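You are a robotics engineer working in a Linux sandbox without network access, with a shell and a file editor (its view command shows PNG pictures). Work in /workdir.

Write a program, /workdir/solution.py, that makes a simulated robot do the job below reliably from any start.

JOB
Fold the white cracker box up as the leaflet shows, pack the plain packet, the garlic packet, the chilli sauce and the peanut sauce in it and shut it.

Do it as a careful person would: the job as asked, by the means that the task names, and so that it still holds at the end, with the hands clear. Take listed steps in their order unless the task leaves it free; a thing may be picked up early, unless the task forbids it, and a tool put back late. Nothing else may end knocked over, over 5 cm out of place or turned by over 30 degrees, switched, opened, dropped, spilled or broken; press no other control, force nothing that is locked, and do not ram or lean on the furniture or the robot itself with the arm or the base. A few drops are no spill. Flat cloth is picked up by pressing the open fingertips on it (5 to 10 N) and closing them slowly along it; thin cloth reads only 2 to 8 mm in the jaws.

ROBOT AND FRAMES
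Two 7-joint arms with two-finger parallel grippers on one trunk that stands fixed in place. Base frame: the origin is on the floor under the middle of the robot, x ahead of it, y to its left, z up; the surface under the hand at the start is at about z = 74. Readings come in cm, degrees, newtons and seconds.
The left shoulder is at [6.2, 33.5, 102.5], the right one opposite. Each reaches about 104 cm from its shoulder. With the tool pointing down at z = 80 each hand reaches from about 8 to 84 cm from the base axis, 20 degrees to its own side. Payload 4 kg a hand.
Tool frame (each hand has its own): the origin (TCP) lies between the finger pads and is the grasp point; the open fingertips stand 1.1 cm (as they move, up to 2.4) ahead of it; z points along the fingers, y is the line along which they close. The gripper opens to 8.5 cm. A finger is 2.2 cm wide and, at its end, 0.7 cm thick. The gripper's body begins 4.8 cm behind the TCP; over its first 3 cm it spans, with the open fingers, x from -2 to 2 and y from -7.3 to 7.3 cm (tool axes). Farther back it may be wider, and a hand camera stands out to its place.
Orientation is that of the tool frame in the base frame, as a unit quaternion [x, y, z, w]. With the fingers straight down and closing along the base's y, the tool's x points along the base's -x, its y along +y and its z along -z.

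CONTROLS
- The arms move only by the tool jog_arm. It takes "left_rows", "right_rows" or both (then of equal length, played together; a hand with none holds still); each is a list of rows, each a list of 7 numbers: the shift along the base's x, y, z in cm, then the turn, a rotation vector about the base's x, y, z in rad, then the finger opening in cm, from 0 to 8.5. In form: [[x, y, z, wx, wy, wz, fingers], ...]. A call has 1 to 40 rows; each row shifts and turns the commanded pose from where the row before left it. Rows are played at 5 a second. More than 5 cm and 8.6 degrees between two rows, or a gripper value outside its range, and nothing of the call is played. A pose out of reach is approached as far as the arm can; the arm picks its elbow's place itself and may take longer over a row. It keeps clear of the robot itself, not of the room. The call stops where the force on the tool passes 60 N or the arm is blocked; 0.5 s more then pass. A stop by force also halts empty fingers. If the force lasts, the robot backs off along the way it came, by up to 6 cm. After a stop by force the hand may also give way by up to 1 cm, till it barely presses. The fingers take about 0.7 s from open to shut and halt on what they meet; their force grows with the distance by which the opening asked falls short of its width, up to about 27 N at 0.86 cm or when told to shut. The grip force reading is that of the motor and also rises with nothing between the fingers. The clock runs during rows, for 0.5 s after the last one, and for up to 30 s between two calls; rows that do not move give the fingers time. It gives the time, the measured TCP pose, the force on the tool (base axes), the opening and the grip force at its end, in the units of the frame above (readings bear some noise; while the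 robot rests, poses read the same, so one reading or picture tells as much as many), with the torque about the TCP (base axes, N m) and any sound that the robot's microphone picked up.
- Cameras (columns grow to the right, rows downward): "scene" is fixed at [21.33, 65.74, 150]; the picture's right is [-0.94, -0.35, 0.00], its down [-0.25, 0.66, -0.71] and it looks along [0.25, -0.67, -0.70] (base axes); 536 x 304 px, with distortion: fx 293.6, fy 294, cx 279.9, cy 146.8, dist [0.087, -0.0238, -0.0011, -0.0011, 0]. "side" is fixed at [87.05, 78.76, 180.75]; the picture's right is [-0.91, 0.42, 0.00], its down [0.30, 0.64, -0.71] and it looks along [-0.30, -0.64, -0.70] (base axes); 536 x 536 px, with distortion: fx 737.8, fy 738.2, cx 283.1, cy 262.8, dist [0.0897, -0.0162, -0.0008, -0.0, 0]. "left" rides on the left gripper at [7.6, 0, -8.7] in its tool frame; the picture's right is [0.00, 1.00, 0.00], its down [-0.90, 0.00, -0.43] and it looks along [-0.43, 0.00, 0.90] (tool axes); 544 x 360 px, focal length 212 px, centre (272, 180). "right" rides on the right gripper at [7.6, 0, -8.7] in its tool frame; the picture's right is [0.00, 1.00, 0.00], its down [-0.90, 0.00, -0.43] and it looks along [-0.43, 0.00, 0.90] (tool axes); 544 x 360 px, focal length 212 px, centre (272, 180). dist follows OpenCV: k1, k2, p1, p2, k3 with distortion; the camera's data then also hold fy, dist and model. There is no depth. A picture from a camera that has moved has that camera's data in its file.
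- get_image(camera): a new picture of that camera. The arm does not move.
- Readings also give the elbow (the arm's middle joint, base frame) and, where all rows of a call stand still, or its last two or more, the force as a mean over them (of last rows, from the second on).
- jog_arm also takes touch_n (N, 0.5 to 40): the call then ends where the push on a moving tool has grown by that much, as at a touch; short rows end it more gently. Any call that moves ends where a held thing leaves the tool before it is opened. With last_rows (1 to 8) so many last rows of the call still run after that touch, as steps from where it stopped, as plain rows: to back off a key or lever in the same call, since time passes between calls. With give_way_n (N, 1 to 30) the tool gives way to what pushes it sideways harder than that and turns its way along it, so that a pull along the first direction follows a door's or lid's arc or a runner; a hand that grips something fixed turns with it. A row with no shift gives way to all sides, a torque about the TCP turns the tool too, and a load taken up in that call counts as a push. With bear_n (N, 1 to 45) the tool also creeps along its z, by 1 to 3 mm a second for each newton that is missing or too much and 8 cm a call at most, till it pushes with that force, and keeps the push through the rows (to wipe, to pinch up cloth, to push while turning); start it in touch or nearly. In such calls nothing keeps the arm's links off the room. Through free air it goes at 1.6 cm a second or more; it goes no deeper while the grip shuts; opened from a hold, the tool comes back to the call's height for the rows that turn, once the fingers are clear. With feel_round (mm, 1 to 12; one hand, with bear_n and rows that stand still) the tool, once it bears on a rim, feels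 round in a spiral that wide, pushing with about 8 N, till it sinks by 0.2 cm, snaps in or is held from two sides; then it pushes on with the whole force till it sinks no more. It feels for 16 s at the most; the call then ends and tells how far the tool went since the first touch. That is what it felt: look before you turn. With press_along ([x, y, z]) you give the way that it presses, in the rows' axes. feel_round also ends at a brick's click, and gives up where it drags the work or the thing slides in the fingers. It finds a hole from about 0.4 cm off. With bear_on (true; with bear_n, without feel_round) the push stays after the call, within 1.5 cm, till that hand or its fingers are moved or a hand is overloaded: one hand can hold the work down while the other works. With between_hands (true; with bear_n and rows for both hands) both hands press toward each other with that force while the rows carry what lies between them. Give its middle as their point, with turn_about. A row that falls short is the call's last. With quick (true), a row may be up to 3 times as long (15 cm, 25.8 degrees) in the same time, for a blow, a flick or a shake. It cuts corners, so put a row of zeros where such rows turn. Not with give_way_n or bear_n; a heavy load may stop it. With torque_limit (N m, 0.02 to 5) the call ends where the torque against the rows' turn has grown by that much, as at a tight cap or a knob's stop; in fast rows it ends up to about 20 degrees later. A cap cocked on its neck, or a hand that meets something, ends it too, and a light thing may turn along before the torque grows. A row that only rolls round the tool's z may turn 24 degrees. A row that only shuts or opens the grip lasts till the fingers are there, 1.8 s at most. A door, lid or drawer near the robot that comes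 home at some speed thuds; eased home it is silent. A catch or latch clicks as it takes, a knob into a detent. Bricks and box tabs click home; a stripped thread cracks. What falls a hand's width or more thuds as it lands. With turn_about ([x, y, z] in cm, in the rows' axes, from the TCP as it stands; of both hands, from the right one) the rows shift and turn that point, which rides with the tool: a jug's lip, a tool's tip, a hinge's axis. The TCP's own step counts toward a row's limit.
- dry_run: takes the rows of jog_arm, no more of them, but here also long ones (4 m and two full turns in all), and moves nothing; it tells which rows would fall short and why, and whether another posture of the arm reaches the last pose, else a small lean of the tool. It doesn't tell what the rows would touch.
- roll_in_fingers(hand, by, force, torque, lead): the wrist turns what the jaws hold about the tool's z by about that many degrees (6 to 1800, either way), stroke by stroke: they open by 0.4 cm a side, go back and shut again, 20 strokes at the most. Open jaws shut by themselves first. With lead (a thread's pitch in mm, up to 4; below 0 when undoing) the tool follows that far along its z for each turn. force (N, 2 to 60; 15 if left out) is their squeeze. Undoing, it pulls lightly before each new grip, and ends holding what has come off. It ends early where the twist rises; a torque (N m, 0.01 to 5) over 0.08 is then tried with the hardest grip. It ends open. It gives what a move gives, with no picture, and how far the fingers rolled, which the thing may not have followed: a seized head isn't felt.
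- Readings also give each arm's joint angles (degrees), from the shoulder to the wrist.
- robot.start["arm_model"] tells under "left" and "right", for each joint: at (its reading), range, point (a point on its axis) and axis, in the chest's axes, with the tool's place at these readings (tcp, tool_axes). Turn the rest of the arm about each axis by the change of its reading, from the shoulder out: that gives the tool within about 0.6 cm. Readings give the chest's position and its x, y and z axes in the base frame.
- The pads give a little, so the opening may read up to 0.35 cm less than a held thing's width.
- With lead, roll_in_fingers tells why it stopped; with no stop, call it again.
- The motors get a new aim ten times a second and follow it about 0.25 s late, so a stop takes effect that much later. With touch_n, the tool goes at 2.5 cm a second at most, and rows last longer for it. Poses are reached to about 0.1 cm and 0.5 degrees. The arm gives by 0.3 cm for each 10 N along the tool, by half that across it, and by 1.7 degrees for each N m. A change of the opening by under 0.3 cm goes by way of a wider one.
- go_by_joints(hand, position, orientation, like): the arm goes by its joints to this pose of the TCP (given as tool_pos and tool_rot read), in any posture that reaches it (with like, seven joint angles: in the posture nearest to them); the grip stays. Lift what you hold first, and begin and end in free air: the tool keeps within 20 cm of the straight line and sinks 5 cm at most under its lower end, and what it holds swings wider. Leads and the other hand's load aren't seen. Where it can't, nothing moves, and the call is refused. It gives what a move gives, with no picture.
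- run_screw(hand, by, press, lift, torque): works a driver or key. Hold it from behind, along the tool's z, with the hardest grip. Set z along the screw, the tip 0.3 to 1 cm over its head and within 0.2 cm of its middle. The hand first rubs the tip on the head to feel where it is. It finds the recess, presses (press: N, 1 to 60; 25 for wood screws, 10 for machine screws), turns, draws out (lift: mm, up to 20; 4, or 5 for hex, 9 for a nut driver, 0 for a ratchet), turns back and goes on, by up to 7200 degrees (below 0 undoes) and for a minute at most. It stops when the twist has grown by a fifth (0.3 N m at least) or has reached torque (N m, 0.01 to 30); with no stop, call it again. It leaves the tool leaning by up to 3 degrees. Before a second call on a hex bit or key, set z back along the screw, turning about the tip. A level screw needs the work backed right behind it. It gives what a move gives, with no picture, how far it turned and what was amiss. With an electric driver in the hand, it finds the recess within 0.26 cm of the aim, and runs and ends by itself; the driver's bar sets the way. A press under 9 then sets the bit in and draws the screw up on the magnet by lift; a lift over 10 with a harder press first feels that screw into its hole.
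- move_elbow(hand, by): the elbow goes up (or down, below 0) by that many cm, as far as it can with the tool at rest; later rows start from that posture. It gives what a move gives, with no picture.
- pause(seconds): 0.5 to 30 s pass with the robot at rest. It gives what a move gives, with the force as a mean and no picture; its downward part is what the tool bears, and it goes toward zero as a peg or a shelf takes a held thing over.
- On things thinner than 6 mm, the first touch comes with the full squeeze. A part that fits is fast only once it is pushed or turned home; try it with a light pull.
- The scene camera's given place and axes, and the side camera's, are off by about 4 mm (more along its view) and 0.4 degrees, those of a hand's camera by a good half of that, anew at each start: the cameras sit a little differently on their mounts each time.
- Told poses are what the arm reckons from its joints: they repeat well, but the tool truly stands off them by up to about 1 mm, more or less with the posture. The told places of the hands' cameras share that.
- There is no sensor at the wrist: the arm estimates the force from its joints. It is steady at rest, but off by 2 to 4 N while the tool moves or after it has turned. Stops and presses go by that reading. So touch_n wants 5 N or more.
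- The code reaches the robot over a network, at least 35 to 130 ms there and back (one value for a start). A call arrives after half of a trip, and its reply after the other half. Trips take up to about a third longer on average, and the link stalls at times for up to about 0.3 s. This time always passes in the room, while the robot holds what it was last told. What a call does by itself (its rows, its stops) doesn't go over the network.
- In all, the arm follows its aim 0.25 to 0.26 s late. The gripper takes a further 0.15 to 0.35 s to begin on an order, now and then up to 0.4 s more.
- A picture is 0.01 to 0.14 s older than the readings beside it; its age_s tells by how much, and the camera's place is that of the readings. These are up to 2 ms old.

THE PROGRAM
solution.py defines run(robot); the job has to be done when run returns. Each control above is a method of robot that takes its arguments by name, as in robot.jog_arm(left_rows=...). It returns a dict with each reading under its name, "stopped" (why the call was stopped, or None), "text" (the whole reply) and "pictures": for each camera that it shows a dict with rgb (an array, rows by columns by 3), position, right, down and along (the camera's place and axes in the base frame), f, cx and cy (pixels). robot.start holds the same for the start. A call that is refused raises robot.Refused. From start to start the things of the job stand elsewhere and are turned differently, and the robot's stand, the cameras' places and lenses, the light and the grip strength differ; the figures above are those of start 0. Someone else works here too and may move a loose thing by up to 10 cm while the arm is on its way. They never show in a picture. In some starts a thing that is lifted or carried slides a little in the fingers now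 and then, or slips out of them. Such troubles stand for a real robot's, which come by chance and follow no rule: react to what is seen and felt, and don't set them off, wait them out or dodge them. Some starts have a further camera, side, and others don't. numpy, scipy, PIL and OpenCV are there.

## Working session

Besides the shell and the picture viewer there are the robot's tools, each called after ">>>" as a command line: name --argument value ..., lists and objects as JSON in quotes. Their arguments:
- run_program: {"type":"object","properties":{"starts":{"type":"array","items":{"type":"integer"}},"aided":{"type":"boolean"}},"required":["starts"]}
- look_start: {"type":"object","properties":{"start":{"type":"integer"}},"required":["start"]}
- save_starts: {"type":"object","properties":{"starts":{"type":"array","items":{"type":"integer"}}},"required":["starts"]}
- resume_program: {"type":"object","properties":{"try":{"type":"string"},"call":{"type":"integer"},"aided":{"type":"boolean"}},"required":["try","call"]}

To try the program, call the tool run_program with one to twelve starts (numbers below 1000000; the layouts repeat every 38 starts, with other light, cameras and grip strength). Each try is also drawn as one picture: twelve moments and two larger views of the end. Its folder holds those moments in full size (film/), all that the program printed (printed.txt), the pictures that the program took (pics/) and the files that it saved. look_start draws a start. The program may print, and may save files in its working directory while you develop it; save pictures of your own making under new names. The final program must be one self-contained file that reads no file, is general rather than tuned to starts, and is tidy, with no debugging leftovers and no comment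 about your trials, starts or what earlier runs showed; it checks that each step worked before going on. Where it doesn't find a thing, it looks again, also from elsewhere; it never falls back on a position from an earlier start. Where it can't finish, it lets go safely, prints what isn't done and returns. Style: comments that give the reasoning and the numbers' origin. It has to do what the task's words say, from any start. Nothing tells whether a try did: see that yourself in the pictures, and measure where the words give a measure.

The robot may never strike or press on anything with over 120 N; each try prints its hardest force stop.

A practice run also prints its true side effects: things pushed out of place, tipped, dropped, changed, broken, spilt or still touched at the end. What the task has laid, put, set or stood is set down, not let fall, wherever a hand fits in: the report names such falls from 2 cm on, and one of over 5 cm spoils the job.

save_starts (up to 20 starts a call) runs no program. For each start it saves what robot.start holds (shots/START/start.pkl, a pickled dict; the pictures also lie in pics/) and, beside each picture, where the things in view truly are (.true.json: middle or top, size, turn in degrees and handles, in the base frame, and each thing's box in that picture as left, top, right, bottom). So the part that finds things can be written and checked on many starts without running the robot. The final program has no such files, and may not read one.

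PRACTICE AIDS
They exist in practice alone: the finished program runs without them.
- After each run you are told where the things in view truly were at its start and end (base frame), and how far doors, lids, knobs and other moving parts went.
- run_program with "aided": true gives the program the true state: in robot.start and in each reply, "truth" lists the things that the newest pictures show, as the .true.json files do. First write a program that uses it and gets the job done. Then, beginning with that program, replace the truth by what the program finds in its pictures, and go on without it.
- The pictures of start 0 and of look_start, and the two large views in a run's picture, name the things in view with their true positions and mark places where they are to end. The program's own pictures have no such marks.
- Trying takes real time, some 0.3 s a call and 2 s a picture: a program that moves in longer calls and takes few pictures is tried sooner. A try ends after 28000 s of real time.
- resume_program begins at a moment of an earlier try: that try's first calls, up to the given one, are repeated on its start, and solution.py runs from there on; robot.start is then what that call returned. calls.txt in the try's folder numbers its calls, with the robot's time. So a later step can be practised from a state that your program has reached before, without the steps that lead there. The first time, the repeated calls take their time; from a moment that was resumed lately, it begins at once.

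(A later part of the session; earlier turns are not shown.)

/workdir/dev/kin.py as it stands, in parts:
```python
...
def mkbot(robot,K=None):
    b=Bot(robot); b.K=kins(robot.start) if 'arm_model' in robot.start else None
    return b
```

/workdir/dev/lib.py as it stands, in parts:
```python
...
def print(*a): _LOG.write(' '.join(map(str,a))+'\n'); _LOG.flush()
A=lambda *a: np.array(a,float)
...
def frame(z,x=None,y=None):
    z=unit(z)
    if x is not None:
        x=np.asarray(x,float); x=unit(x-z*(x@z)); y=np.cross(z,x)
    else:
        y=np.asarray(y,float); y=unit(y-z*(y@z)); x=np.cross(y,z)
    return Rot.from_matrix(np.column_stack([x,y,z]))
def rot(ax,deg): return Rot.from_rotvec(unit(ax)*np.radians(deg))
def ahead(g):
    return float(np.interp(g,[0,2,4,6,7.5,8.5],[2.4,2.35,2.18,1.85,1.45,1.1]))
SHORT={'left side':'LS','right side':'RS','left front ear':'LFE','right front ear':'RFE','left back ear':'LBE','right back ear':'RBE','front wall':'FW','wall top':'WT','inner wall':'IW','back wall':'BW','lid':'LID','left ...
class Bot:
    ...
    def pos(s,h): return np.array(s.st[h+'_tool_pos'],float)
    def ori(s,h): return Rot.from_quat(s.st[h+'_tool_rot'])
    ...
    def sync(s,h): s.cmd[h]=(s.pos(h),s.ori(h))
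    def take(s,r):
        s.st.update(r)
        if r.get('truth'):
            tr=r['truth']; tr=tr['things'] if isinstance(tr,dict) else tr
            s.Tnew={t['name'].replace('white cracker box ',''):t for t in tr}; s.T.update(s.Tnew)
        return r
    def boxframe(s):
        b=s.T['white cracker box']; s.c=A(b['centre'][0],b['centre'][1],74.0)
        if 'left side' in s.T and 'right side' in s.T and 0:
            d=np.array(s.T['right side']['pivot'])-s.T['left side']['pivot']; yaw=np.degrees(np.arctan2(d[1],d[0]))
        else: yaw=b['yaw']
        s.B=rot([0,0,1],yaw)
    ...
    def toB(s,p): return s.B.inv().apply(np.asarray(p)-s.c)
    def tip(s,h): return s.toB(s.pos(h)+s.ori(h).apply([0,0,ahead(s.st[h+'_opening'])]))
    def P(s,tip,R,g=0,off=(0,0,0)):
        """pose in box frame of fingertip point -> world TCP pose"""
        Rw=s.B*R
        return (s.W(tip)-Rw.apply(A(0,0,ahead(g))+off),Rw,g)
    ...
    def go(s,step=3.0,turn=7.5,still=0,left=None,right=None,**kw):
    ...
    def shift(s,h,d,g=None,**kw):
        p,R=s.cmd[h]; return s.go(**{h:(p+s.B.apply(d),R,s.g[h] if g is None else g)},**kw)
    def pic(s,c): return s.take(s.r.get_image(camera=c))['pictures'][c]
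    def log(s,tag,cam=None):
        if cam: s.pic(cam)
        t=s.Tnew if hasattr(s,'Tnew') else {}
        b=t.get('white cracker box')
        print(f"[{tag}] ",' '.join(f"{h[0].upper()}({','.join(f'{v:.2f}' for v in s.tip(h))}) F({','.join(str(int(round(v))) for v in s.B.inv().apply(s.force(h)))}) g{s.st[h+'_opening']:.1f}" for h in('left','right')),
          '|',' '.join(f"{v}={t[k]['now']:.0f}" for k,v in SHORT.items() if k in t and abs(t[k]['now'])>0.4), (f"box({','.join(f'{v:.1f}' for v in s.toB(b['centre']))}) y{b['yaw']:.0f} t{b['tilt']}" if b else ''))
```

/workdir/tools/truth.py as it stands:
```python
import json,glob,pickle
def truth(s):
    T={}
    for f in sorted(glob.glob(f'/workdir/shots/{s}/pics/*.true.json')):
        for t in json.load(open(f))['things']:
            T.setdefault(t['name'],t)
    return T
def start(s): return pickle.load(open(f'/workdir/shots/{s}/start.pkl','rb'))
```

```bash
cd /workdir; python3 - <<'E'
s=open('/workdir/dev/lib.py').read()
s=s.replace("    return float(np.interp(g,[0,2,4,6,7.5,8.5],[2.4,2.35,2.18,1.85,1.45,1.1]))","    return 2.4+5.715*(np.sqrt(1-(g/11.43-0.103)**2)-0.9947)")
open('/workdir/dev/lib.py','w').write(s)
E
cat > dev/e01.py <<'E'
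def run(robot):
    b=mkbot(robot); b.boxframe()
    RL=frame([0.3,-0.6,-1],x=[1,0,0])
    R=frame([0,0,-1],x=[0,1,0]); G=7.0; Y=-3
    def pad(x,z,phi): return b.P([x,Y,z],rot([0,1,0],phi)*R,G,off=(0,G/2,0))
    b.byj('right',b.P([5,-28,28],R))
    b.go(left=b.swing('left',b.P([-1,6,15],RL)),right=b.swing('right',pad(16,15,3)))
    b.go(left=b.P([-1,6,1.5],RL),right=pad(15.2,0.8,3)); b.log('above')
    b.shift('left',[0,0,0],still=5,bear_n=30,press_along=[0,0,-1],bear_on=True); b.log('L bear')
    inward=list(b.B.apply([-1,0,0]))
    def padpt(): return b.toB(b.pos('right')+b.ori('right').apply([0,G/2,ahead(G)]))
    L=4.85
    for top,F,t0 in ((30,14,0),(60,8,4)):
        b.go(right=[pad(15.2,2,3),pad(15.2,0.5,3)])
        b.shift('right',[0,0,0],still=5,bear_n=6,press_along=[0,0,-1]); b.log(' down')
        b.shift('right',[0,0,0],still=6,bear_n=F,press_along=inward); b.log(' bear')
        p0=padpt(); print(p0)
        def arc(a0,a1): return [pad(p0[0]+L*(np.cos(np.radians(t))-1),p0[2]+L*(np.sin(np.radians(t))-np.sin(np.radians(t0))),min(25 if t0 else 3,3+(t-t0)*3)) for t in np.arange(a0+2,a1+0.1,2)]
        for a in range(t0,top,10):
            b.go(right=arc(a,a+10)); b.log(f'arc{a+10} {padpt()}')
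        b.sync('right'); b.shift('right',[4,0,0]); b.log('off','side')
    G=0; R=frame([0,0,-1],x=[1,0,0])
    def corner(t,r): return b.P([9.65+1.1+0.15+r*np.cos(np.radians(t)),Y,0.1+r*np.sin(np.radians(t))],R)
    b.go(right=[b.P([17,Y,6],R),b.P([17,Y,0.4],R)])
    for top in (90,90,110,130,150,165,165):
        b.go(right=[b.P([14,Y,0.6],R),corner(90,3.6)]+[corner(t,3.6) for t in range(95,top+1,5)],step=0.7,still=3); b.log(f'fold {top}')
        b.go(right=[corner(t,3.6) for t in range(top,89,-5)]+[b.P([16.5,Y,2],R)],step=0.7); b.log('   released')
        b.take(b.r.pause(seconds=10)); b.log('   later')
    b.pic('side')
E
./mk e01.py
```

```text
(no output)
```

>>> run_program --starts '[0]' --aided true

```text
start 0: the program ran to its end; ended at 193 s after 46 calls; force stops 0; side effects: order box is still touched; picture: runs/012_start0/film.png
truly, at the start (base frame, cm): white cracker box middle [42.6, 1.0, 74.1], turned 7.0 degrees; plain packet middle [37.1, -39.3, 75.7], turned -35.0 degrees; white cracker box inside top [42.6, 1.2, 74.3], turned 7.0 degrees; garlic packet middle [51.4, -29.9, 75.7], turned 180.0 degrees; chilli sauce middle [38.8, -28.4, 75.7], turned 44.0 degrees; peanut sauce middle [59.7, -17.4, 75.7], turned 169.0 degrees; white cracker box left side middle [30.6, -0.6, 74.1], turned to -0.0 degrees (shut 90.0, open 0.0); white cracker box back wall middle [41.2, 11.5, 74.1], turned to -0.0 degrees (shut 90.0, open 0.0); white cracker box left back ear middle [29.3, 9.9, 74.1], turned to 0.0 degrees (shut 90.0, open 0.0); white cracker box front wall middle [44.0, -9.5, 74.1], turned to -0.0 degrees (shut 90.0, open 0.0); white cracker box left front ear middle [32.0, -11.2, 74.1], turned to -0.0 degrees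 (shut 90.0, open 0.0); white cracker box wall top middle [44.3, -12.2, 74.1], turned to -0.0 degrees (shut 90.0, open 0.0); white cracker box right side middle [54.6, 2.5, 74.1], turned to 0.0 degrees (shut 90.0, open 0.0); white cracker box lid middle [39.9, 21.4, 74.1], turned to -0.0 degrees (shut 90.0, open 0.0); white cracker box right back ear middle [53.2, 13.0, 74.1], turned to 0.0 degrees (shut 90.0, open 0.0); white cracker box left lid wing middle [28.9, 20.3, 74.1], turned to 0.0 degrees (shut 90.0, open 0.0)
truly, at the end (base frame, cm): white cracker box middle [42.5, 0.5, 74.1], turned 5.0 degrees; plain packet middle [37.1, -39.3, 75.7], turned -35.0 degrees; white cracker box inside top [42.4, 0.7, 74.3], turned 5.0 degrees; garlic packet middle [51.4, -29.9, 75.7], turned 180.0 degrees; chilli sauce middle [38.8, -28.4, 75.7], turned 44.0 degrees; peanut sauce middle [59.7, -17.4, 75.7], turned 169.0 degrees; white cracker box back wall middle [41.5, 11.0, 74.2], turned to 0.5 degrees (shut 90.0, open 0.0); white cracker box right side middle [52.3, 1.4, 76.6], turned to 84.8 degrees (shut 90.0, open 0.0); white cracker box right front ear middle [53.8, -9.2, 76.5], turned to -11.4 degrees (shut 90.0, open 0.0); white cracker box left back ear middle [29.5, 9.9, 74.2], turned to 0.3 degrees (shut 90.0, open 0.0); white cracker box right back ear middle [51.9, 11.8, 76.5], turned to -11.4 degrees (shut 90.0, open 0.0); white cracker box left side middle [30.4, -0.6, 74.2], turned to 0.4 degrees (shut 90.0, open 0.0); white cracker box lid middle [40.6, 21.0, 74.2], turned to -0.5 degrees (shut 90.0, open 0.0); white cracker box left lid wing middle [29.6, 20.4, 74.2], turned to -0.0 degrees (shut 90.0, open 0.0); white cracker box front wall middle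 [43.4, -10.0, 74.2], turned to -0.0 degrees (shut 90.0, open 0.0); white cracker box right lid wing middle [51.6, 22.3, 74.2], turned to -0.0 degrees (shut 90.0, open 0.0)
truly, parts that move: white cracker box left side turns from 90 (shut) to 0 (open) degrees: -0 at the start, -0 to 0.4 on the way, 0.4 at the end; white cracker box back wall turns from 90 (shut) to 0 (open) degrees: -0 at the start, -0 to 0.5 on the way, 0.5 at the end; white cracker box left back ear turns from 90 (shut) to 0 (open) degrees: 0 at the start, 0 to 0.3 on the way, 0.3 at the end; white cracker box front wall turns from 90 (shut) to 0 (open) degrees: -0 at the start, -0 to -0 on the way, -0 at the end; white cracker box left front ear turns from 90 (shut) to 0 (open) degrees: -0 at the start, -0 to -0 on the way, -0 at the end; white cracker box wall top turns from 90 (shut) to 0 (open) degrees: -0 at the start, -0 to -0 on the way, -0 at the end; white cracker box right side turns from 90 (shut) to 0 (open) degrees: 0 at the start, 0 to 147.1 on the way, 84.8 at the end; white cracker box lid turns from 90 (shut) to 0 (open) degrees: -0 at the start, -0.5 to -0 on the way, -0.5 at the end
```

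```bash
/workdir/lg | sed 's/ L(.*g0.0 R/ R/'
```

```text
runs/012_start0
01:03:50
byj right [ 8. 21. -0. 82.  0. 78. 89.] [7.2, 20.4, -1.5, 81.7, 0.4, 77.7, 88.1] None
[above]  R(11.72,-2.93,1.02) F(2,2,2) g7.0 |  box(0.0,0.0,0.1) y7 t0
[L bear]  R(11.66,-2.99,1.02) F(2,0,0) g7.0 |  box(0.0,0.0,0.1) y7 t0
[ down]  R(11.75,-2.93,0.20) F(1,0,6) g7.0 |  box(0.0,0.0,0.1) y7 t0
[ bear]  R(10.79,-3.10,0.20) F(13,0,1) g7.2 | RS=0 box(-0.0,-0.1,0.1) y7 t0
[14.28 -3.11  0.01]
[arc10 [14.2  -3.15  0.72]]  R(10.71,-3.16,0.93) F(12,0,-2) g7.2 | RS=9 box(-0.0,-0.1,0.1) y7 t0
[arc20 [13.94 -3.18  1.47]]  R(10.45,-3.17,1.68) F(12,-1,-3) g7.2 | RS=18 box(-0.1,-0.1,0.1) y7 t0
[arc30 [12.86 -2.78  2.21]]  R(9.37,-2.80,2.42) F(2,2,1) g7.0 | RS=5 box(-0.1,-0.2,0.1) y7 t0
[off]  R(13.44,-2.88,2.35) F(1,1,1) g7.0 | RS=5 box(-0.1,-0.2,0.1) y7 t0
[ down]  R(11.83,-3.03,0.22) F(1,1,5) g7.0 | RS=5 box(-0.1,-0.2,0.1) y7 t0
[ bear]  R(11.17,-3.06,0.20) F(4,1,5) g7.1 | RS=5 box(-0.1,-0.2,0.1) y7 t0
[14.67 -3.08  0.01]
[arc14 [14.22 -2.94  0.57]]  R(11.06,-2.94,2.08) F(2,1,0) g7.0 | RS=7 box(-0.1,-0.2,0.1) y7 t0
[arc24 [13.94 -2.96  1.38]]  R(10.78,-2.96,2.89) F(3,1,-1) g7.0 | RS=7 box(-0.1,-0.2,0.1) y7 t0
[arc34 [13.52 -2.96  2.15]]  R(10.36,-2.96,3.66) F(2,2,-1) g7.0 | RS=7 box(-0.0,-0.2,0.1) y7 t0
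[arc44 [13.   -2.98  2.82]]  R(9.84,-2.98,4.33) F(3,1,0) g7.0 | RS=7 box(-0.0,-0.2,0.1) y7 t0
[arc54 [12.4  -2.95  3.34]]  R(9.24,-2.96,4.85) F(3,2,0) g7.0 | RS=7 box(-0.0,-0.2,0.1) y7 t0
[arc64 [11.63 -2.98  3.79]]  R(8.47,-2.98,5.30) F(3,0,1) g7.0 | RS=7 box(-0.0,-0.2,0.1) y7 t0
[off]  R(12.48,-3.02,5.35) F(2,1,0) g7.0 | RS=7 box(-0.0,-0.2,0.1) y7 t0
[fold 90]  R(10.98,-3.00,3.86) F(4,1,2) g0.0 | RS=84 BW=0 LID=-0 box(-0.3,-0.4,0.1) y5 t0
[   released]  R(16.46,-3.02,2.00) F(1,0,0) g0.0 | RS=42 BW=0 LID=-0 box(-0.3,-0.4,0.1) y5 t0
[   later]  R(16.45,-3.00,2.04) F(1,1,0) g0.0 | RS=42 BW=0 LID=-0 box(-0.3,-0.4,0.1) y5 t0
[fold 90]  R(10.93,-3.01,3.71) F(6,2,-2) g0.0 | RS=85 BW=0 LID=-0 box(-0.3,-0.4,0.1) y5 t0
[   released]  R(16.47,-2.97,1.97) F(1,0,1) g0.0 | RS=45 BW=0 LID=-0 box(-0.3,-0.4,0.1) y5 t0
[   later]  R(16.44,-2.92,2.01) F(1,1,0) g0.0 | RS=45 BW=0 LID=-0 box(-0.3,-0.4,0.1) y5 t0
[fold 110]  R(9.89,-2.88,3.62) F(7,1,0) g0.0 | RS=100 BW=0 LID=-0 box(-0.3,-0.4,0.1) y5 t0
[   released]  R(16.52,-2.89,1.95) F(2,0,1) g0.0 | RS=52 BW=0 LID=-0 box(-0.3,-0.4,0.1) y5 t0
[   later]  R(16.50,-2.88,1.97) F(1,1,1) g0.0 | RS=52 BW=0 LID=-0 box(-0.2,-0.4,0.1) y5 t0
[fold 130]  R(8.76,-2.79,3.11) F(4,1,5) g0.0 | RS=121 BW=0 LID=-0 box(-0.2,-0.4,0.1) y5 t0
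[   released]  R(16.50,-2.83,1.97) F(0,1,2) g0.0 | RS=63 BW=0 LID=-0 box(-0.2,-0.4,0.1) y5 t0
[   later]  R(16.47,-2.81,1.97) F(0,1,1) g0.0 | RS=63 LID=-0 box(-0.3,-0.5,0.1) y5 t0
[fold 150]  R(8.12,-2.69,2.45) F(6,0,10) g0.0 | RS=137 RFE=-5 RBE=-5 BW=0 LID=-0 box(-0.3,-0.5,0.1) y5 t0
[   released]  R(16.52,-2.76,1.90) F(1,1,0) g0.0 | RS=74 RFE=-1 RBE=-1 LID=-0 box(-0.3,-0.5,0.1) y5 t0
[   later]  R(16.51,-2.75,1.92) F(2,1,0) g0.0 | RS=74 RFE=-1 RBE=-1 LID=-0 box(-0.3,-0.5,0.1) y5 t0
[fold 165]  R(7.94,-2.61,2.04) F(6,0,18) g0.0 | RS=145 RFE=-23 RBE=-23 BW=0 LID=-0 box(-0.3,-0.5,0.1) y5 t0
[   released]  R(16.53,-2.64,1.89) F(1,1,1) g0.0 | RS=82 RFE=-10 RBE=-10 BW=0 LID=-0 box(-0.3,-0.5,0.1) y5 t0
[   later]  R(16.52,-2.63,1.91) F(0,0,1) g0.0 | RS=82 RFE=-10 RBE=-10 BW=0 LID=-0 box(-0.3,-0.5,0.1) y5 t0
[fold 165]  R(7.86,-2.57,1.99) F(6,1,17) g0.0 | RS=147 RFE=-28 RBE=-28 BW=0 LID=-0 box(-0.3,-0.5,0.1) y5 t0
[   released]  R(16.53,-2.59,1.90) F(2,2,0) g0.0 | RS=85 RFE=-11 RBE=-11 BW=0 LID=-0 box(-0.3,-0.5,0.1) y5 t0
[   later]  R(16.50,-2.59,1.90) F(1,2,0) g0.0 | RS=85 RFE=-11 RBE=-11 BW=0 LID=-0 box(-0.2,-0.5,0.1) y5 t0
```

```bash
cd /workdir
cat > tools/top.py <<'E'
import numpy as np, cv2
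def project(c,P):
    d=P-np.asarray(c['position']); z=d@np.asarray(c['along']); zz=np.where(z>0.5,z,np.nan)
    x=d@np.asarray(c['right'])/zz; y=d@np.asarray(c['down'])/zz
    if c.get('dist') is not None:
        k1,k2,p1,p2,k3=c['dist']; r=x*x+y*y; r=np.where(r<2.2,r,np.nan); f=1+k1*r+k2*r*r+k3*r**3
        x,y=x*f+2*p1*x*y+p2*(r+2*x*x),y*f+p1*(r+2*y*y)+2*p2*x*y
    return np.stack([c['f']*x+c['cx'],c.get('fy',c['f'])*y+c['cy']],-1)
def top(c,x0,x1,y0,y1,s,z=74.0):
    X,Y=np.meshgrid(np.arange(x1,x0,-1/s),np.arange(y1,y0,-1/s),indexing='ij')
    uv=np.nan_to_num(project(c,np.stack([X,Y,X*0+z],-1)),nan=-9).astype(np.float32)
    return cv2.remap(c['rgb'],uv[...,0]-0.5,uv[...,1]-0.5,cv2.INTER_LINEAR)
E
python3 - <<'E'
import sys; sys.path.insert(0,'tools')
from truth import *; from top import *
ims=[]
for s in range(38):
    d=start(s); P=d['pictures']
    y0,y1=(-55,55) if s!=1 else (-15,95)
    a=top(P['right'],20,95,y0,y1,2.9); b=top(P['left'],20,95,y0,y1,2.9)
    m=(b.max(2)<45)&(a.max(2)>b.max(2)); b[m]=a[m]
    c=top(P['side'],20,95,y0,y1,2.9); m=(b.max(2)<45); b[m]=c[m]
    b=np.ascontiguousarray(b)
    for x in (30,40,50): cv2.line(b,(0,int((95-x)*2.9)),(b.shape[1],int((95-x)*2.9)),(0,255,255),1)
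    cv2.putText(b,str(s),(3,18),0,0.6,(255,255,0),2); ims.append(b)
ims+=[ims[0]*0]*4
cv2.imwrite('view/a.png',np.vstack([np.hstack(ims[r*6:r*6+6]) for r in range(7)])[:,:,::-1])
E
```

```text
(no output)
```

View /workdir/view/a.png

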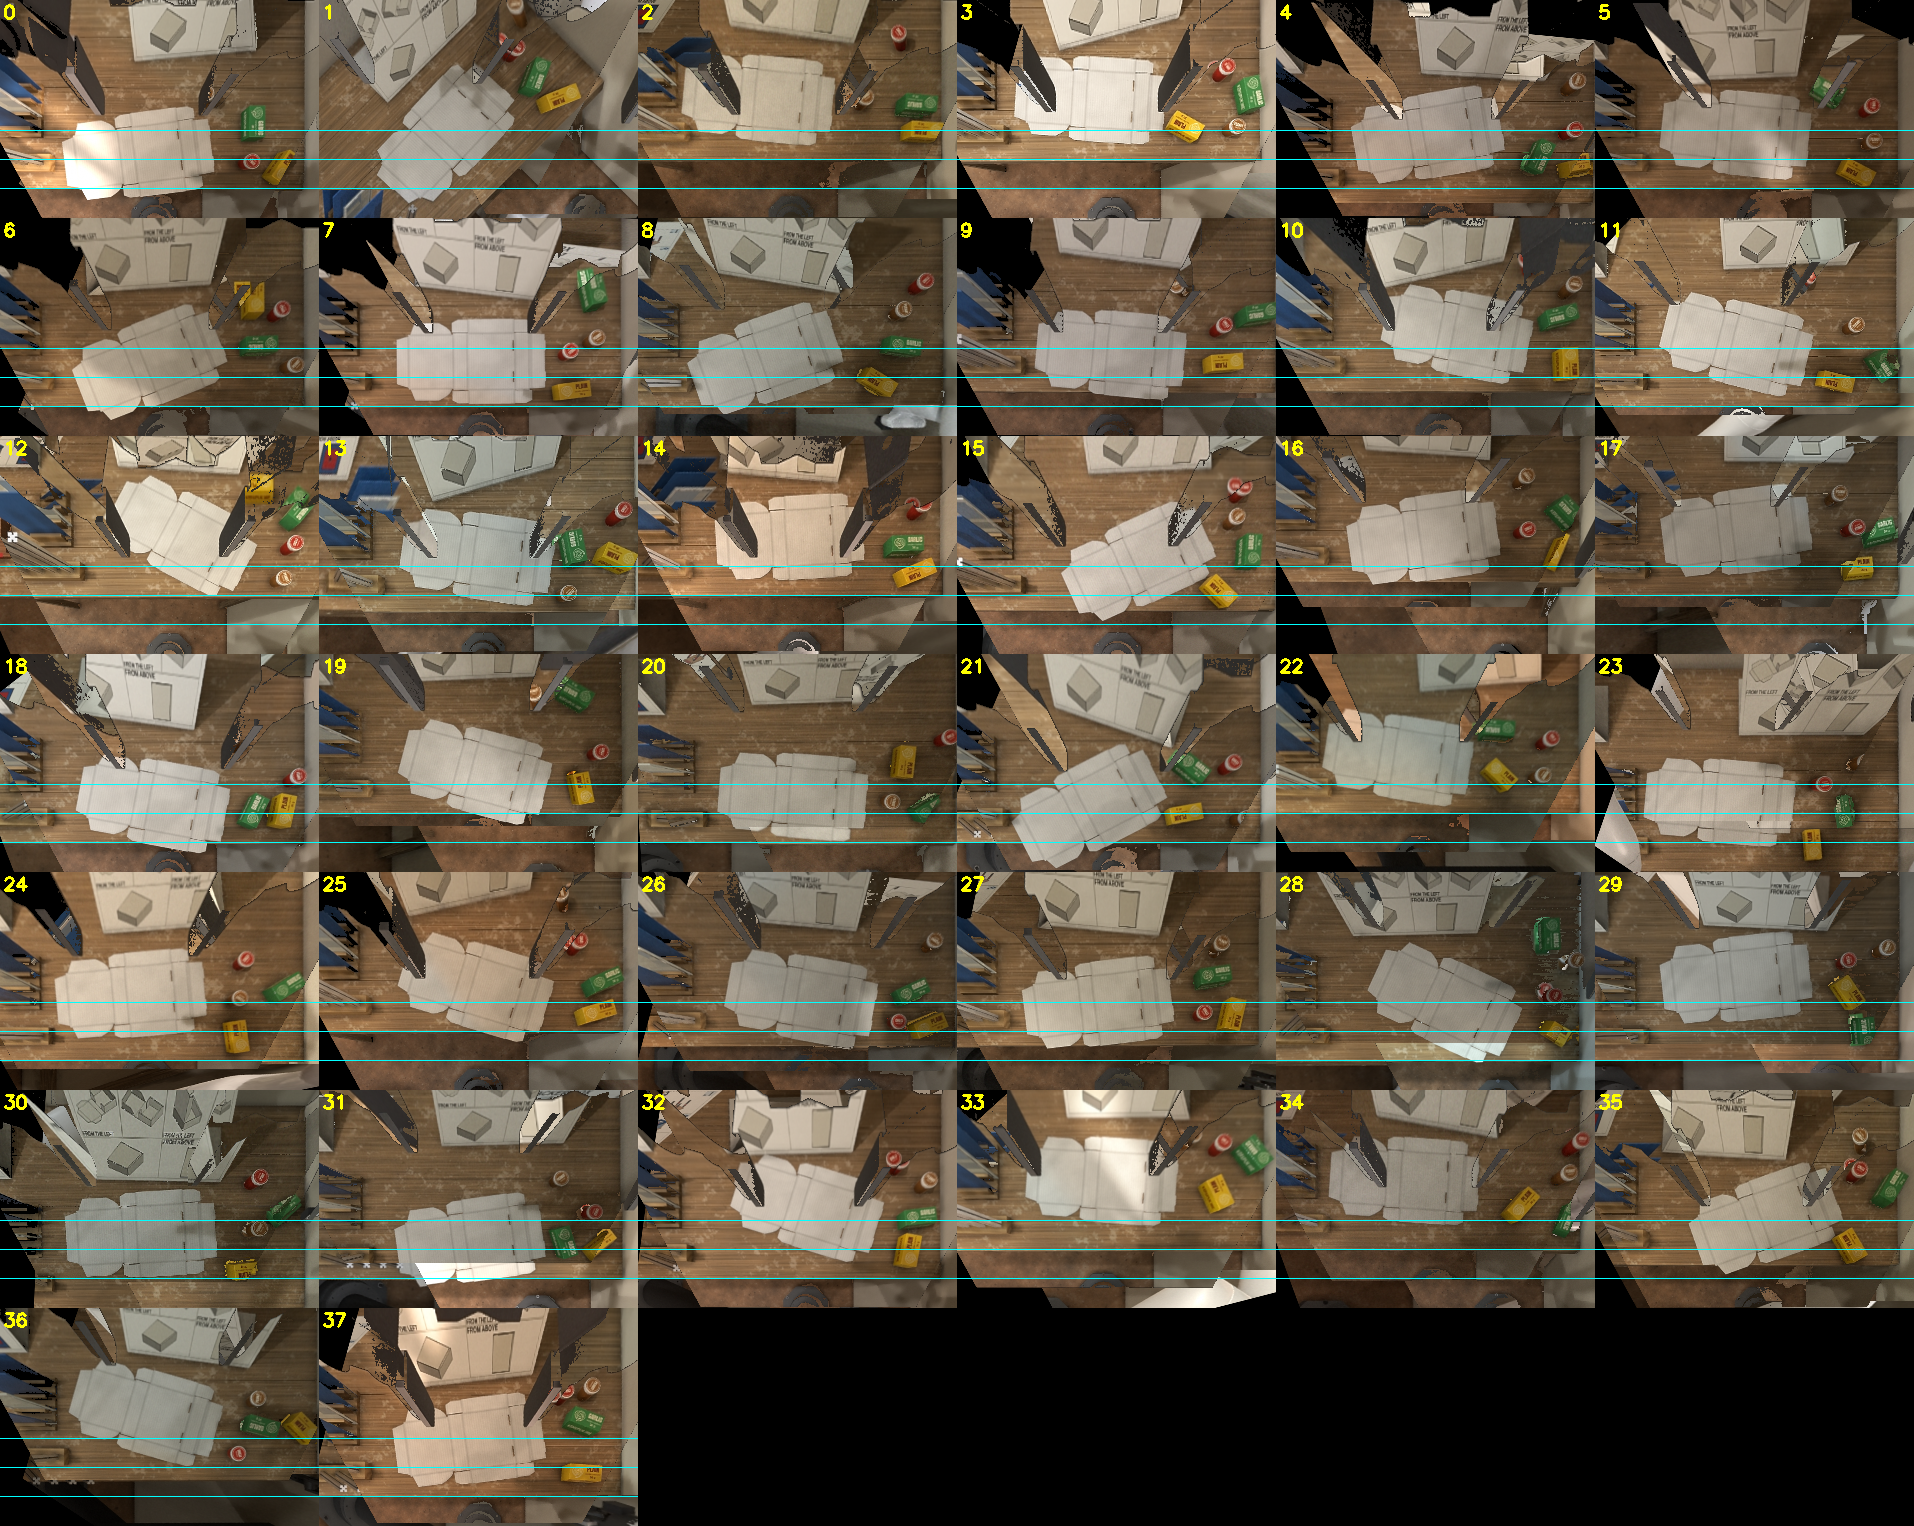

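```bash
cd /workdir; head -14 runs/012_start0/calls.txt | tr '\n' ';'
cat > dev/prim.py <<'E'

UP=A(0,0,1); DOWN=-UP; EX=A(1,0,0); EY=A(0,1,0)
cs=lambda d:(np.cos(np.radians(d)),np.sin(np.radians(d)))
def press(b,h,F,d,way=None,still=3,**kw):
    way=way or [(*b.cmd[h],b.g[h])]
    return b.go(**{h:way},still=still,bear_n=F,press_along=list(map(float,b.B.apply(d))),**kw)
def hop(b,h,pose,z=9):
    """up, across, down"""
    p,R=b.cmd[h]; top=b.c[2]+z+2.4
    if np.linalg.norm(p[:2]-pose[0][:2])<0.3 and (R*pose[1].inv()).magnitude()<0.05: return [pose]
    up=(A(p[0],p[1],max(p[2],top)),R,b.g[h]); b.cmd[h]=up[:2]
    w=b.swing(h,(A(*pose[0][:2],max(top,pose[0][2])),pose[1],pose[2])); b.cmd[h]=(p,R)
    return [up]+w+[pose]
def hold(b,h,pt,R,F=35,g=8.5):
    b.go(**{h:hop(b,h,b.P([pt[0],pt[1],1.3],R,g))})
    press(b,h,F,DOWN,bear_on=True)
def lift(b,h,H,u,L,R,F,t0,t1,dt=3,gap=0.6,log=False):
    """friction lift with the narrow side of closed pads"""
    start=H+u*(L+gap+1.1)
    b.go(**{h:hop(b,h,b.P(start+UP*0.5,R),z=b.tip(h)[2]+0.5 if t0 else 9)})
    b.shift(h,[0,0,-1.0],touch_n=6,step=0.2); b.log('down')
    press(b,h,F,-u,still=2); b.log('bear')
    p0=b.tip(h); c0,s0=cs(t0)
    def arc(t): c,s=cs(t); return b.P(p0+u*L*(c-c0)+UP*L*(s-s0),R)
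    ts=np.arange(t0+dt,t1+0.1,dt)
    for part in (np.array_split(ts,log) if log else [ts]):
        press(b,h,F,-u,[arc(t) for t in part],still=0); b.log(f'arc {part[-1]}')
def corner(H,u,t,r):
    c,s=cs(t); return H+u*(r*c+0.15*s+1.1)+UP*(0.15+r*s-0.15*c)
E
cat > dev/e02.py <<'E'
def run(robot):
    b=mkbot(robot); b.boxframe()
    RL=frame([0,-0.55,-1],x=[0,1,0]); R=frame(DOWN,x=EX)
    b.byj('right',b.P([5,-28,28],R))
    hold(b,'left',(1,5.5),RL,40); b.log('hold','side')
    for sx,F in ((1,20),(-1,9)):
        H=A(9.65*sx,-3.5,0); u=EX*sx
        lift(b,'right',H,u,4.85,R,F,0,42,log=3)
        b.shift('right',u*3+UP*0.5); b.log('off')
E
./mk prim.py e02.py
```

```text
1 11.9 s go_by_joints;2 18.2 s jog_arm;3 20.2 s jog_arm;4 22.1 s jog_arm;5 23.2 s jog_arm;6 25.0 s jog_arm;7 27.1 s jog_arm;8 28.7 s jog_arm;9 30.3 s jog_arm;10 31.9 s jog_arm;11 32.9 s jog_arm;12 33.1 s get_image;13 34.1 s jog_arm;14 35.9 s jog_arm;
```

>>> run_program --starts '[7]' --aided true

```text
start 7: the program ran to its end; ended at 45 s after 19 calls; force stops 0; side effects: order box is still touched; picture: runs/013_start7/film.png
truly, at the start (base frame, cm): white cracker box middle [45.6, -4.6, 74.1], turned 0.0 degrees; plain packet middle [35.3, -30.5, 75.7], turned -83.0 degrees; white cracker box inside top [45.6, -4.4, 74.3], turned 0.0 degrees; garlic packet middle [67.6, -37.6, 75.7], turned 12.0 degrees; chilli sauce middle [47.7, -29.3, 75.7], turned 129.0 degrees; peanut sauce middle [51.8, -37.8, 75.7], turned -55.0 degrees; white cracker box left side middle [33.6, -4.7, 74.1], turned to 0.0 degrees (shut 90.0, open 0.0); white cracker box left back ear middle [33.5, 5.8, 74.1], turned to 0.0 degrees (shut 90.0, open 0.0); white cracker box back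 wall middle [45.6, 6.0, 74.1], turned to -0.0 degrees (shut 90.0, open 0.0); white cracker box left front ear middle [33.7, -15.4, 74.1], turned to -0.0 degrees (shut 90.0, open 0.0); white cracker box front wall middle [45.7, -15.2, 74.1], turned to -0.0 degrees (shut 90.0, open 0.0); white cracker box inner wall middle [45.8, -20.6, 74.1], turned to 0.0 degrees (shut 90.0, open 0.0); white cracker box left lid wing middle [34.4, 16.3, 74.1], turned to 0.0 degrees (shut 90.0, open 0.0); white cracker box wall top middle [45.8, -17.9, 74.1], turned to -0.0 degrees (shut 90.0, open 0.0); white cracker box lid middle [45.5, 16.0, 74.1], turned to 0.0 degrees (shut 90.0, open 0.0); white cracker box right side middle [57.7, -4.5, 74.1], turned to 0.0 degrees (shut 90.0, open 0.0)
truly, at the end (base frame, cm): white cracker box middle [45.7, -4.8, 74.1], turned 0.0 degrees; plain packet middle [35.3, -30.5, 75.7], turned -83.0 degrees; white cracker box inside top [45.7, -4.6, 74.3], turned 0.0 degrees; garlic packet middle [67.6, -37.6, 75.7], turned 12.0 degrees; chilli sauce middle [47.7, -29.3, 75.7], turned 129.0 degrees; peanut sauce middle [51.8, -37.8, 75.7], turned -55.0 degrees; white cracker box back wall middle [45.7, 5.8, 74.2], turned to 0.7 degrees (shut 90.0, open 0.0); white cracker box left side middle [33.7, -4.8, 74.2], turned to 0.6 degrees (shut 90.0, open 0.0); white cracker box left front ear middle [33.7, -15.6, 74.2], turned to -0.0 degrees (shut 90.0, open 0.0); white cracker box right back ear middle [57.6, 5.8, 75.0], turned to 0.2 degrees (shut 90.0, open 0.0); white cracker box right side middle [57.7, -4.8, 75.0], turned to 19.7 degrees (shut 90.0, open 0.0); white cracker box left back ear middle [33.7, 5.7, 74.2], turned to 0.3 degrees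 (shut 90.0, open 0.0); white cracker box lid middle [45.7, 15.8, 74.2], turned to -0.7 degrees (shut 90.0, open 0.0); white cracker box front wall middle [45.8, -15.4, 74.2], turned to 0.2 degrees (shut 90.0, open 0.0); white cracker box right lid wing middle [56.7, 16.2, 74.2], turned to -0.0 degrees (shut 90.0, open 0.0); white cracker box left lid wing middle [34.6, 16.1, 74.2], turned to -0.0 degrees (shut 90.0, open 0.0)
truly, parts that move: white cracker box left side turns from 90 (shut) to 0 (open) degrees: 0 at the start, 0 to 9.7 on the way, 0.6 at the end; white cracker box left back ear turns from 90 (shut) to 0 (open) degrees: 0 at the start, 0 to 0.3 on the way, 0.3 at the end; white cracker box back wall turns from 90 (shut) to 0 (open) degrees: -0 at the start, -0 to 0.7 on the way, 0.7 at the end; white cracker box left front ear turns from 90 (shut) to 0 (open) degrees: -0 at the start, -0 to -0 on the way, -0 at the end; white cracker box front wall turns from 90 (shut) to 0 (open) degrees: -0 at the start, -0 to 0.2 on the way, 0.2 at the end; white cracker box inner wall turns from 90 (shut) to 0 (open) degrees: 0 at the start, 0 to 0 on the way, 0 at the end; white cracker box left lid wing turns from 90 (shut) to 0 (open) degrees: 0 at the start, 0 to 0 on the way, -0 at the end; white cracker box wall top turns from 90 (shut) to 0 (open) degrees: -0 at the start, -0 to -0 on the way, -0 at the end
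```

```bash
/workdir/lg; cat $(ls -d /workdir/runs/* | tail -1)/calls.txt | tr '\n' ';'
```

```text
runs/013_start7
01:15:28
byj right [ 0. 19. -0. 83.  0. 77. -0.] [-0.5, 19.3, -1.2, 83.3, 0.4, 77.3, -0.8] None
[hold]  L(0.79,5.44,0.72) F(-8,7,32) g8.6 R(4.93,-27.99,29.36) F(-2,-1,-3) g8.5 |  box(0.0,0.0,0.1) y0 t0
  stopped: stopped in row 5 (right hand): the force on the tool changed by as much as was asked; the 
[down]  L(0.81,5.42,0.71) F(-11,9,38) g8.6 R(16.05,-3.51,-0.11) F(0,0,3) g0.0 |  box(0.1,0.0,0.1) y0 t0
[bear]  L(0.82,5.35,0.73) F(-11,8,38) g8.6 R(15.48,-3.66,0.13) F(14,-1,0) g0.0 | RS=3 box(0.0,-0.1,0.1) y0 t0
[arc 15.0]  L(0.78,5.29,0.71) F(-12,7,39) g8.6 R(15.04,-3.87,1.55) F(17,-3,0) g0.0 | RS=20 BW=0 LID=-0 box(-0.1,-0.1,0.1) y0 t0
[arc 30.0]  L(0.77,5.28,0.71) F(-13,7,40) g8.6 R(14.35,-3.83,2.82) F(15,-7,6) g0.0 | RS=37 BW=0 LID=-0 box(-0.1,-0.1,0.1) y0 t0
[arc 42.0]  L(0.77,5.28,0.71) F(-13,7,39) g8.6 R(13.72,-3.72,3.54) F(13,-6,8) g0.0 | RS=48 BW=0 LID=-0 box(-0.1,-0.1,0.1) y0 t0
  !short right 1.6 1.8 
[off]  L(0.78,5.28,0.71) F(-13,8,40) g8.6 R(15.49,-3.13,3.17) F(0,1,1) g0.0 | RS=20 BW=0 LID=-0 box(-0.1,-0.1,0.1) y0 t0
  stopped: stopped in row 5 (right hand): the force on the tool changed by as much as was asked; the 
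[down]  L(0.80,5.28,0.72) F(-14,7,39) g8.6 R(-16.23,-3.51,-0.04) F(0,-1,1) g0.0 | RS=20 BW=0 LID=-0 box(-0.1,-0.1,0.1) y0 t0
[bear]  L(0.82,5.28,0.72) F(-13,7,38) g8.6 R(-15.67,-3.57,-0.03) F(-5,0,2) g0.0 | RS=20 BW=0 LID=-0 box(-0.1,-0.2,0.1) y0 t0
[arc 15.0]  L(0.95,5.23,0.74) F(-11,7,40) g8.6 R(-15.34,-3.71,0.99) F(-7,-1,-3) g0.0 | LS=10 RS=20 BW=1 LID=-1 box(0.1,-0.2,0.1) y0 t0
[arc 30.0]  L(0.98,5.21,0.74) F(-12,6,40) g8.6 R(-13.53,-3.35,2.62) F(-1,0,0) g0.0 | LS=1 RS=20 BW=1 LID=-1 box(0.1,-0.2,0.1) y0 t0
[arc 42.0]  L(0.98,5.21,0.74) F(-12,6,40) g8.6 R(-12.83,-3.61,3.21) F(-3,-1,1) g0.0 | LS=1 RS=20 BW=1 LID=-1 box(0.1,-0.2,0.1) y0 t0
[off]  L(0.98,5.21,0.74) F(-11,7,39) g8.6 R(-15.79,-3.62,3.66) F(-1,0,0) g0.0 | LS=1 RS=20 BW=1 LID=-1 box(0.1,-0.2,0.1) y0 t0
1 7.0 s go_by_joints;2 15.6 s jog_arm;3 18.0 s jog_arm;4 19.4 s jog_arm;5 19.5 s get_image;6 23.4 s jog_arm;7 25.3 s jog_arm;8 26.5 s jog_arm;9 28.1 s jog_arm;10 29.7 s jog_arm;11 31.0 s jog_arm;12 32.2 s jog_arm;13 36.2 s jog_arm;14 37.9 s jog_arm;15 39.1 s jog_arm;16 40.7 s jog_arm;17 42.3 s jog_arm;18 43.7 s jog_arm;19 44.7 s jog_arm;
```

```bash
cd /workdir
cat >> tools/top.py <<'E'
import json
def load(f):
    c=json.load(open(f[:-4]+'.json')); c['rgb']=cv2.imread(f)[:,:,::-1].copy(); return c
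def boxview(c,cen,yaw,s=30,z=74.3,xr=(-16,16),yr=(-20,34)):
    X,Y=np.meshgrid(np.arange(xr[1],xr[0],-1/s),np.arange(yr[1],yr[0],-1/s),indexing='ij')
    a=np.radians(yaw); P=np.stack([cen[0]+X*np.cos(a)-Y*np.sin(a),cen[1]+X*np.sin(a)+Y*np.cos(a),X*0+z],-1)
    uv=np.nan_to_num(project(c,P),nan=-9).astype(np.float32)
    return cv2.remap(c['rgb'],uv[...,0]-0.5,uv[...,1]-0.5,cv2.INTER_CUBIC)
E
python3 - <<'E'
import sys; sys.path.insert(0,'tools')
from top import *
s=34
ims=[boxview(load(f'runs/004_start0/pics/{n}_left.png'),(42.6,1.0),7.35,s,xr=(-16,2)) for n in('017','020','022','024')]
M=ims[0].copy()
for im,y in zip(ims[1:],(-6,10,24)): M[:,:int((34-y)*s)]=im[:,:int((34-y)*s)]
M=np.ascontiguousarray(M)
for x in range(-16,2):
    r=int((2-x)*s); M[r-1:r,::6]=(0,0,255); cv2.putText(M,str(x),(2,r),0,0.4,(255,255,0))
for y in range(-19,34):
    c=int((34-y)*s); M[::6,c]=(0,0,255); cv2.putText(M,str(y),(c-8,12),0,0.4,(255,0,0))
cv2.imwrite('view/a.png',M[:,:,::-1])
E
```

```text
(no output)
```

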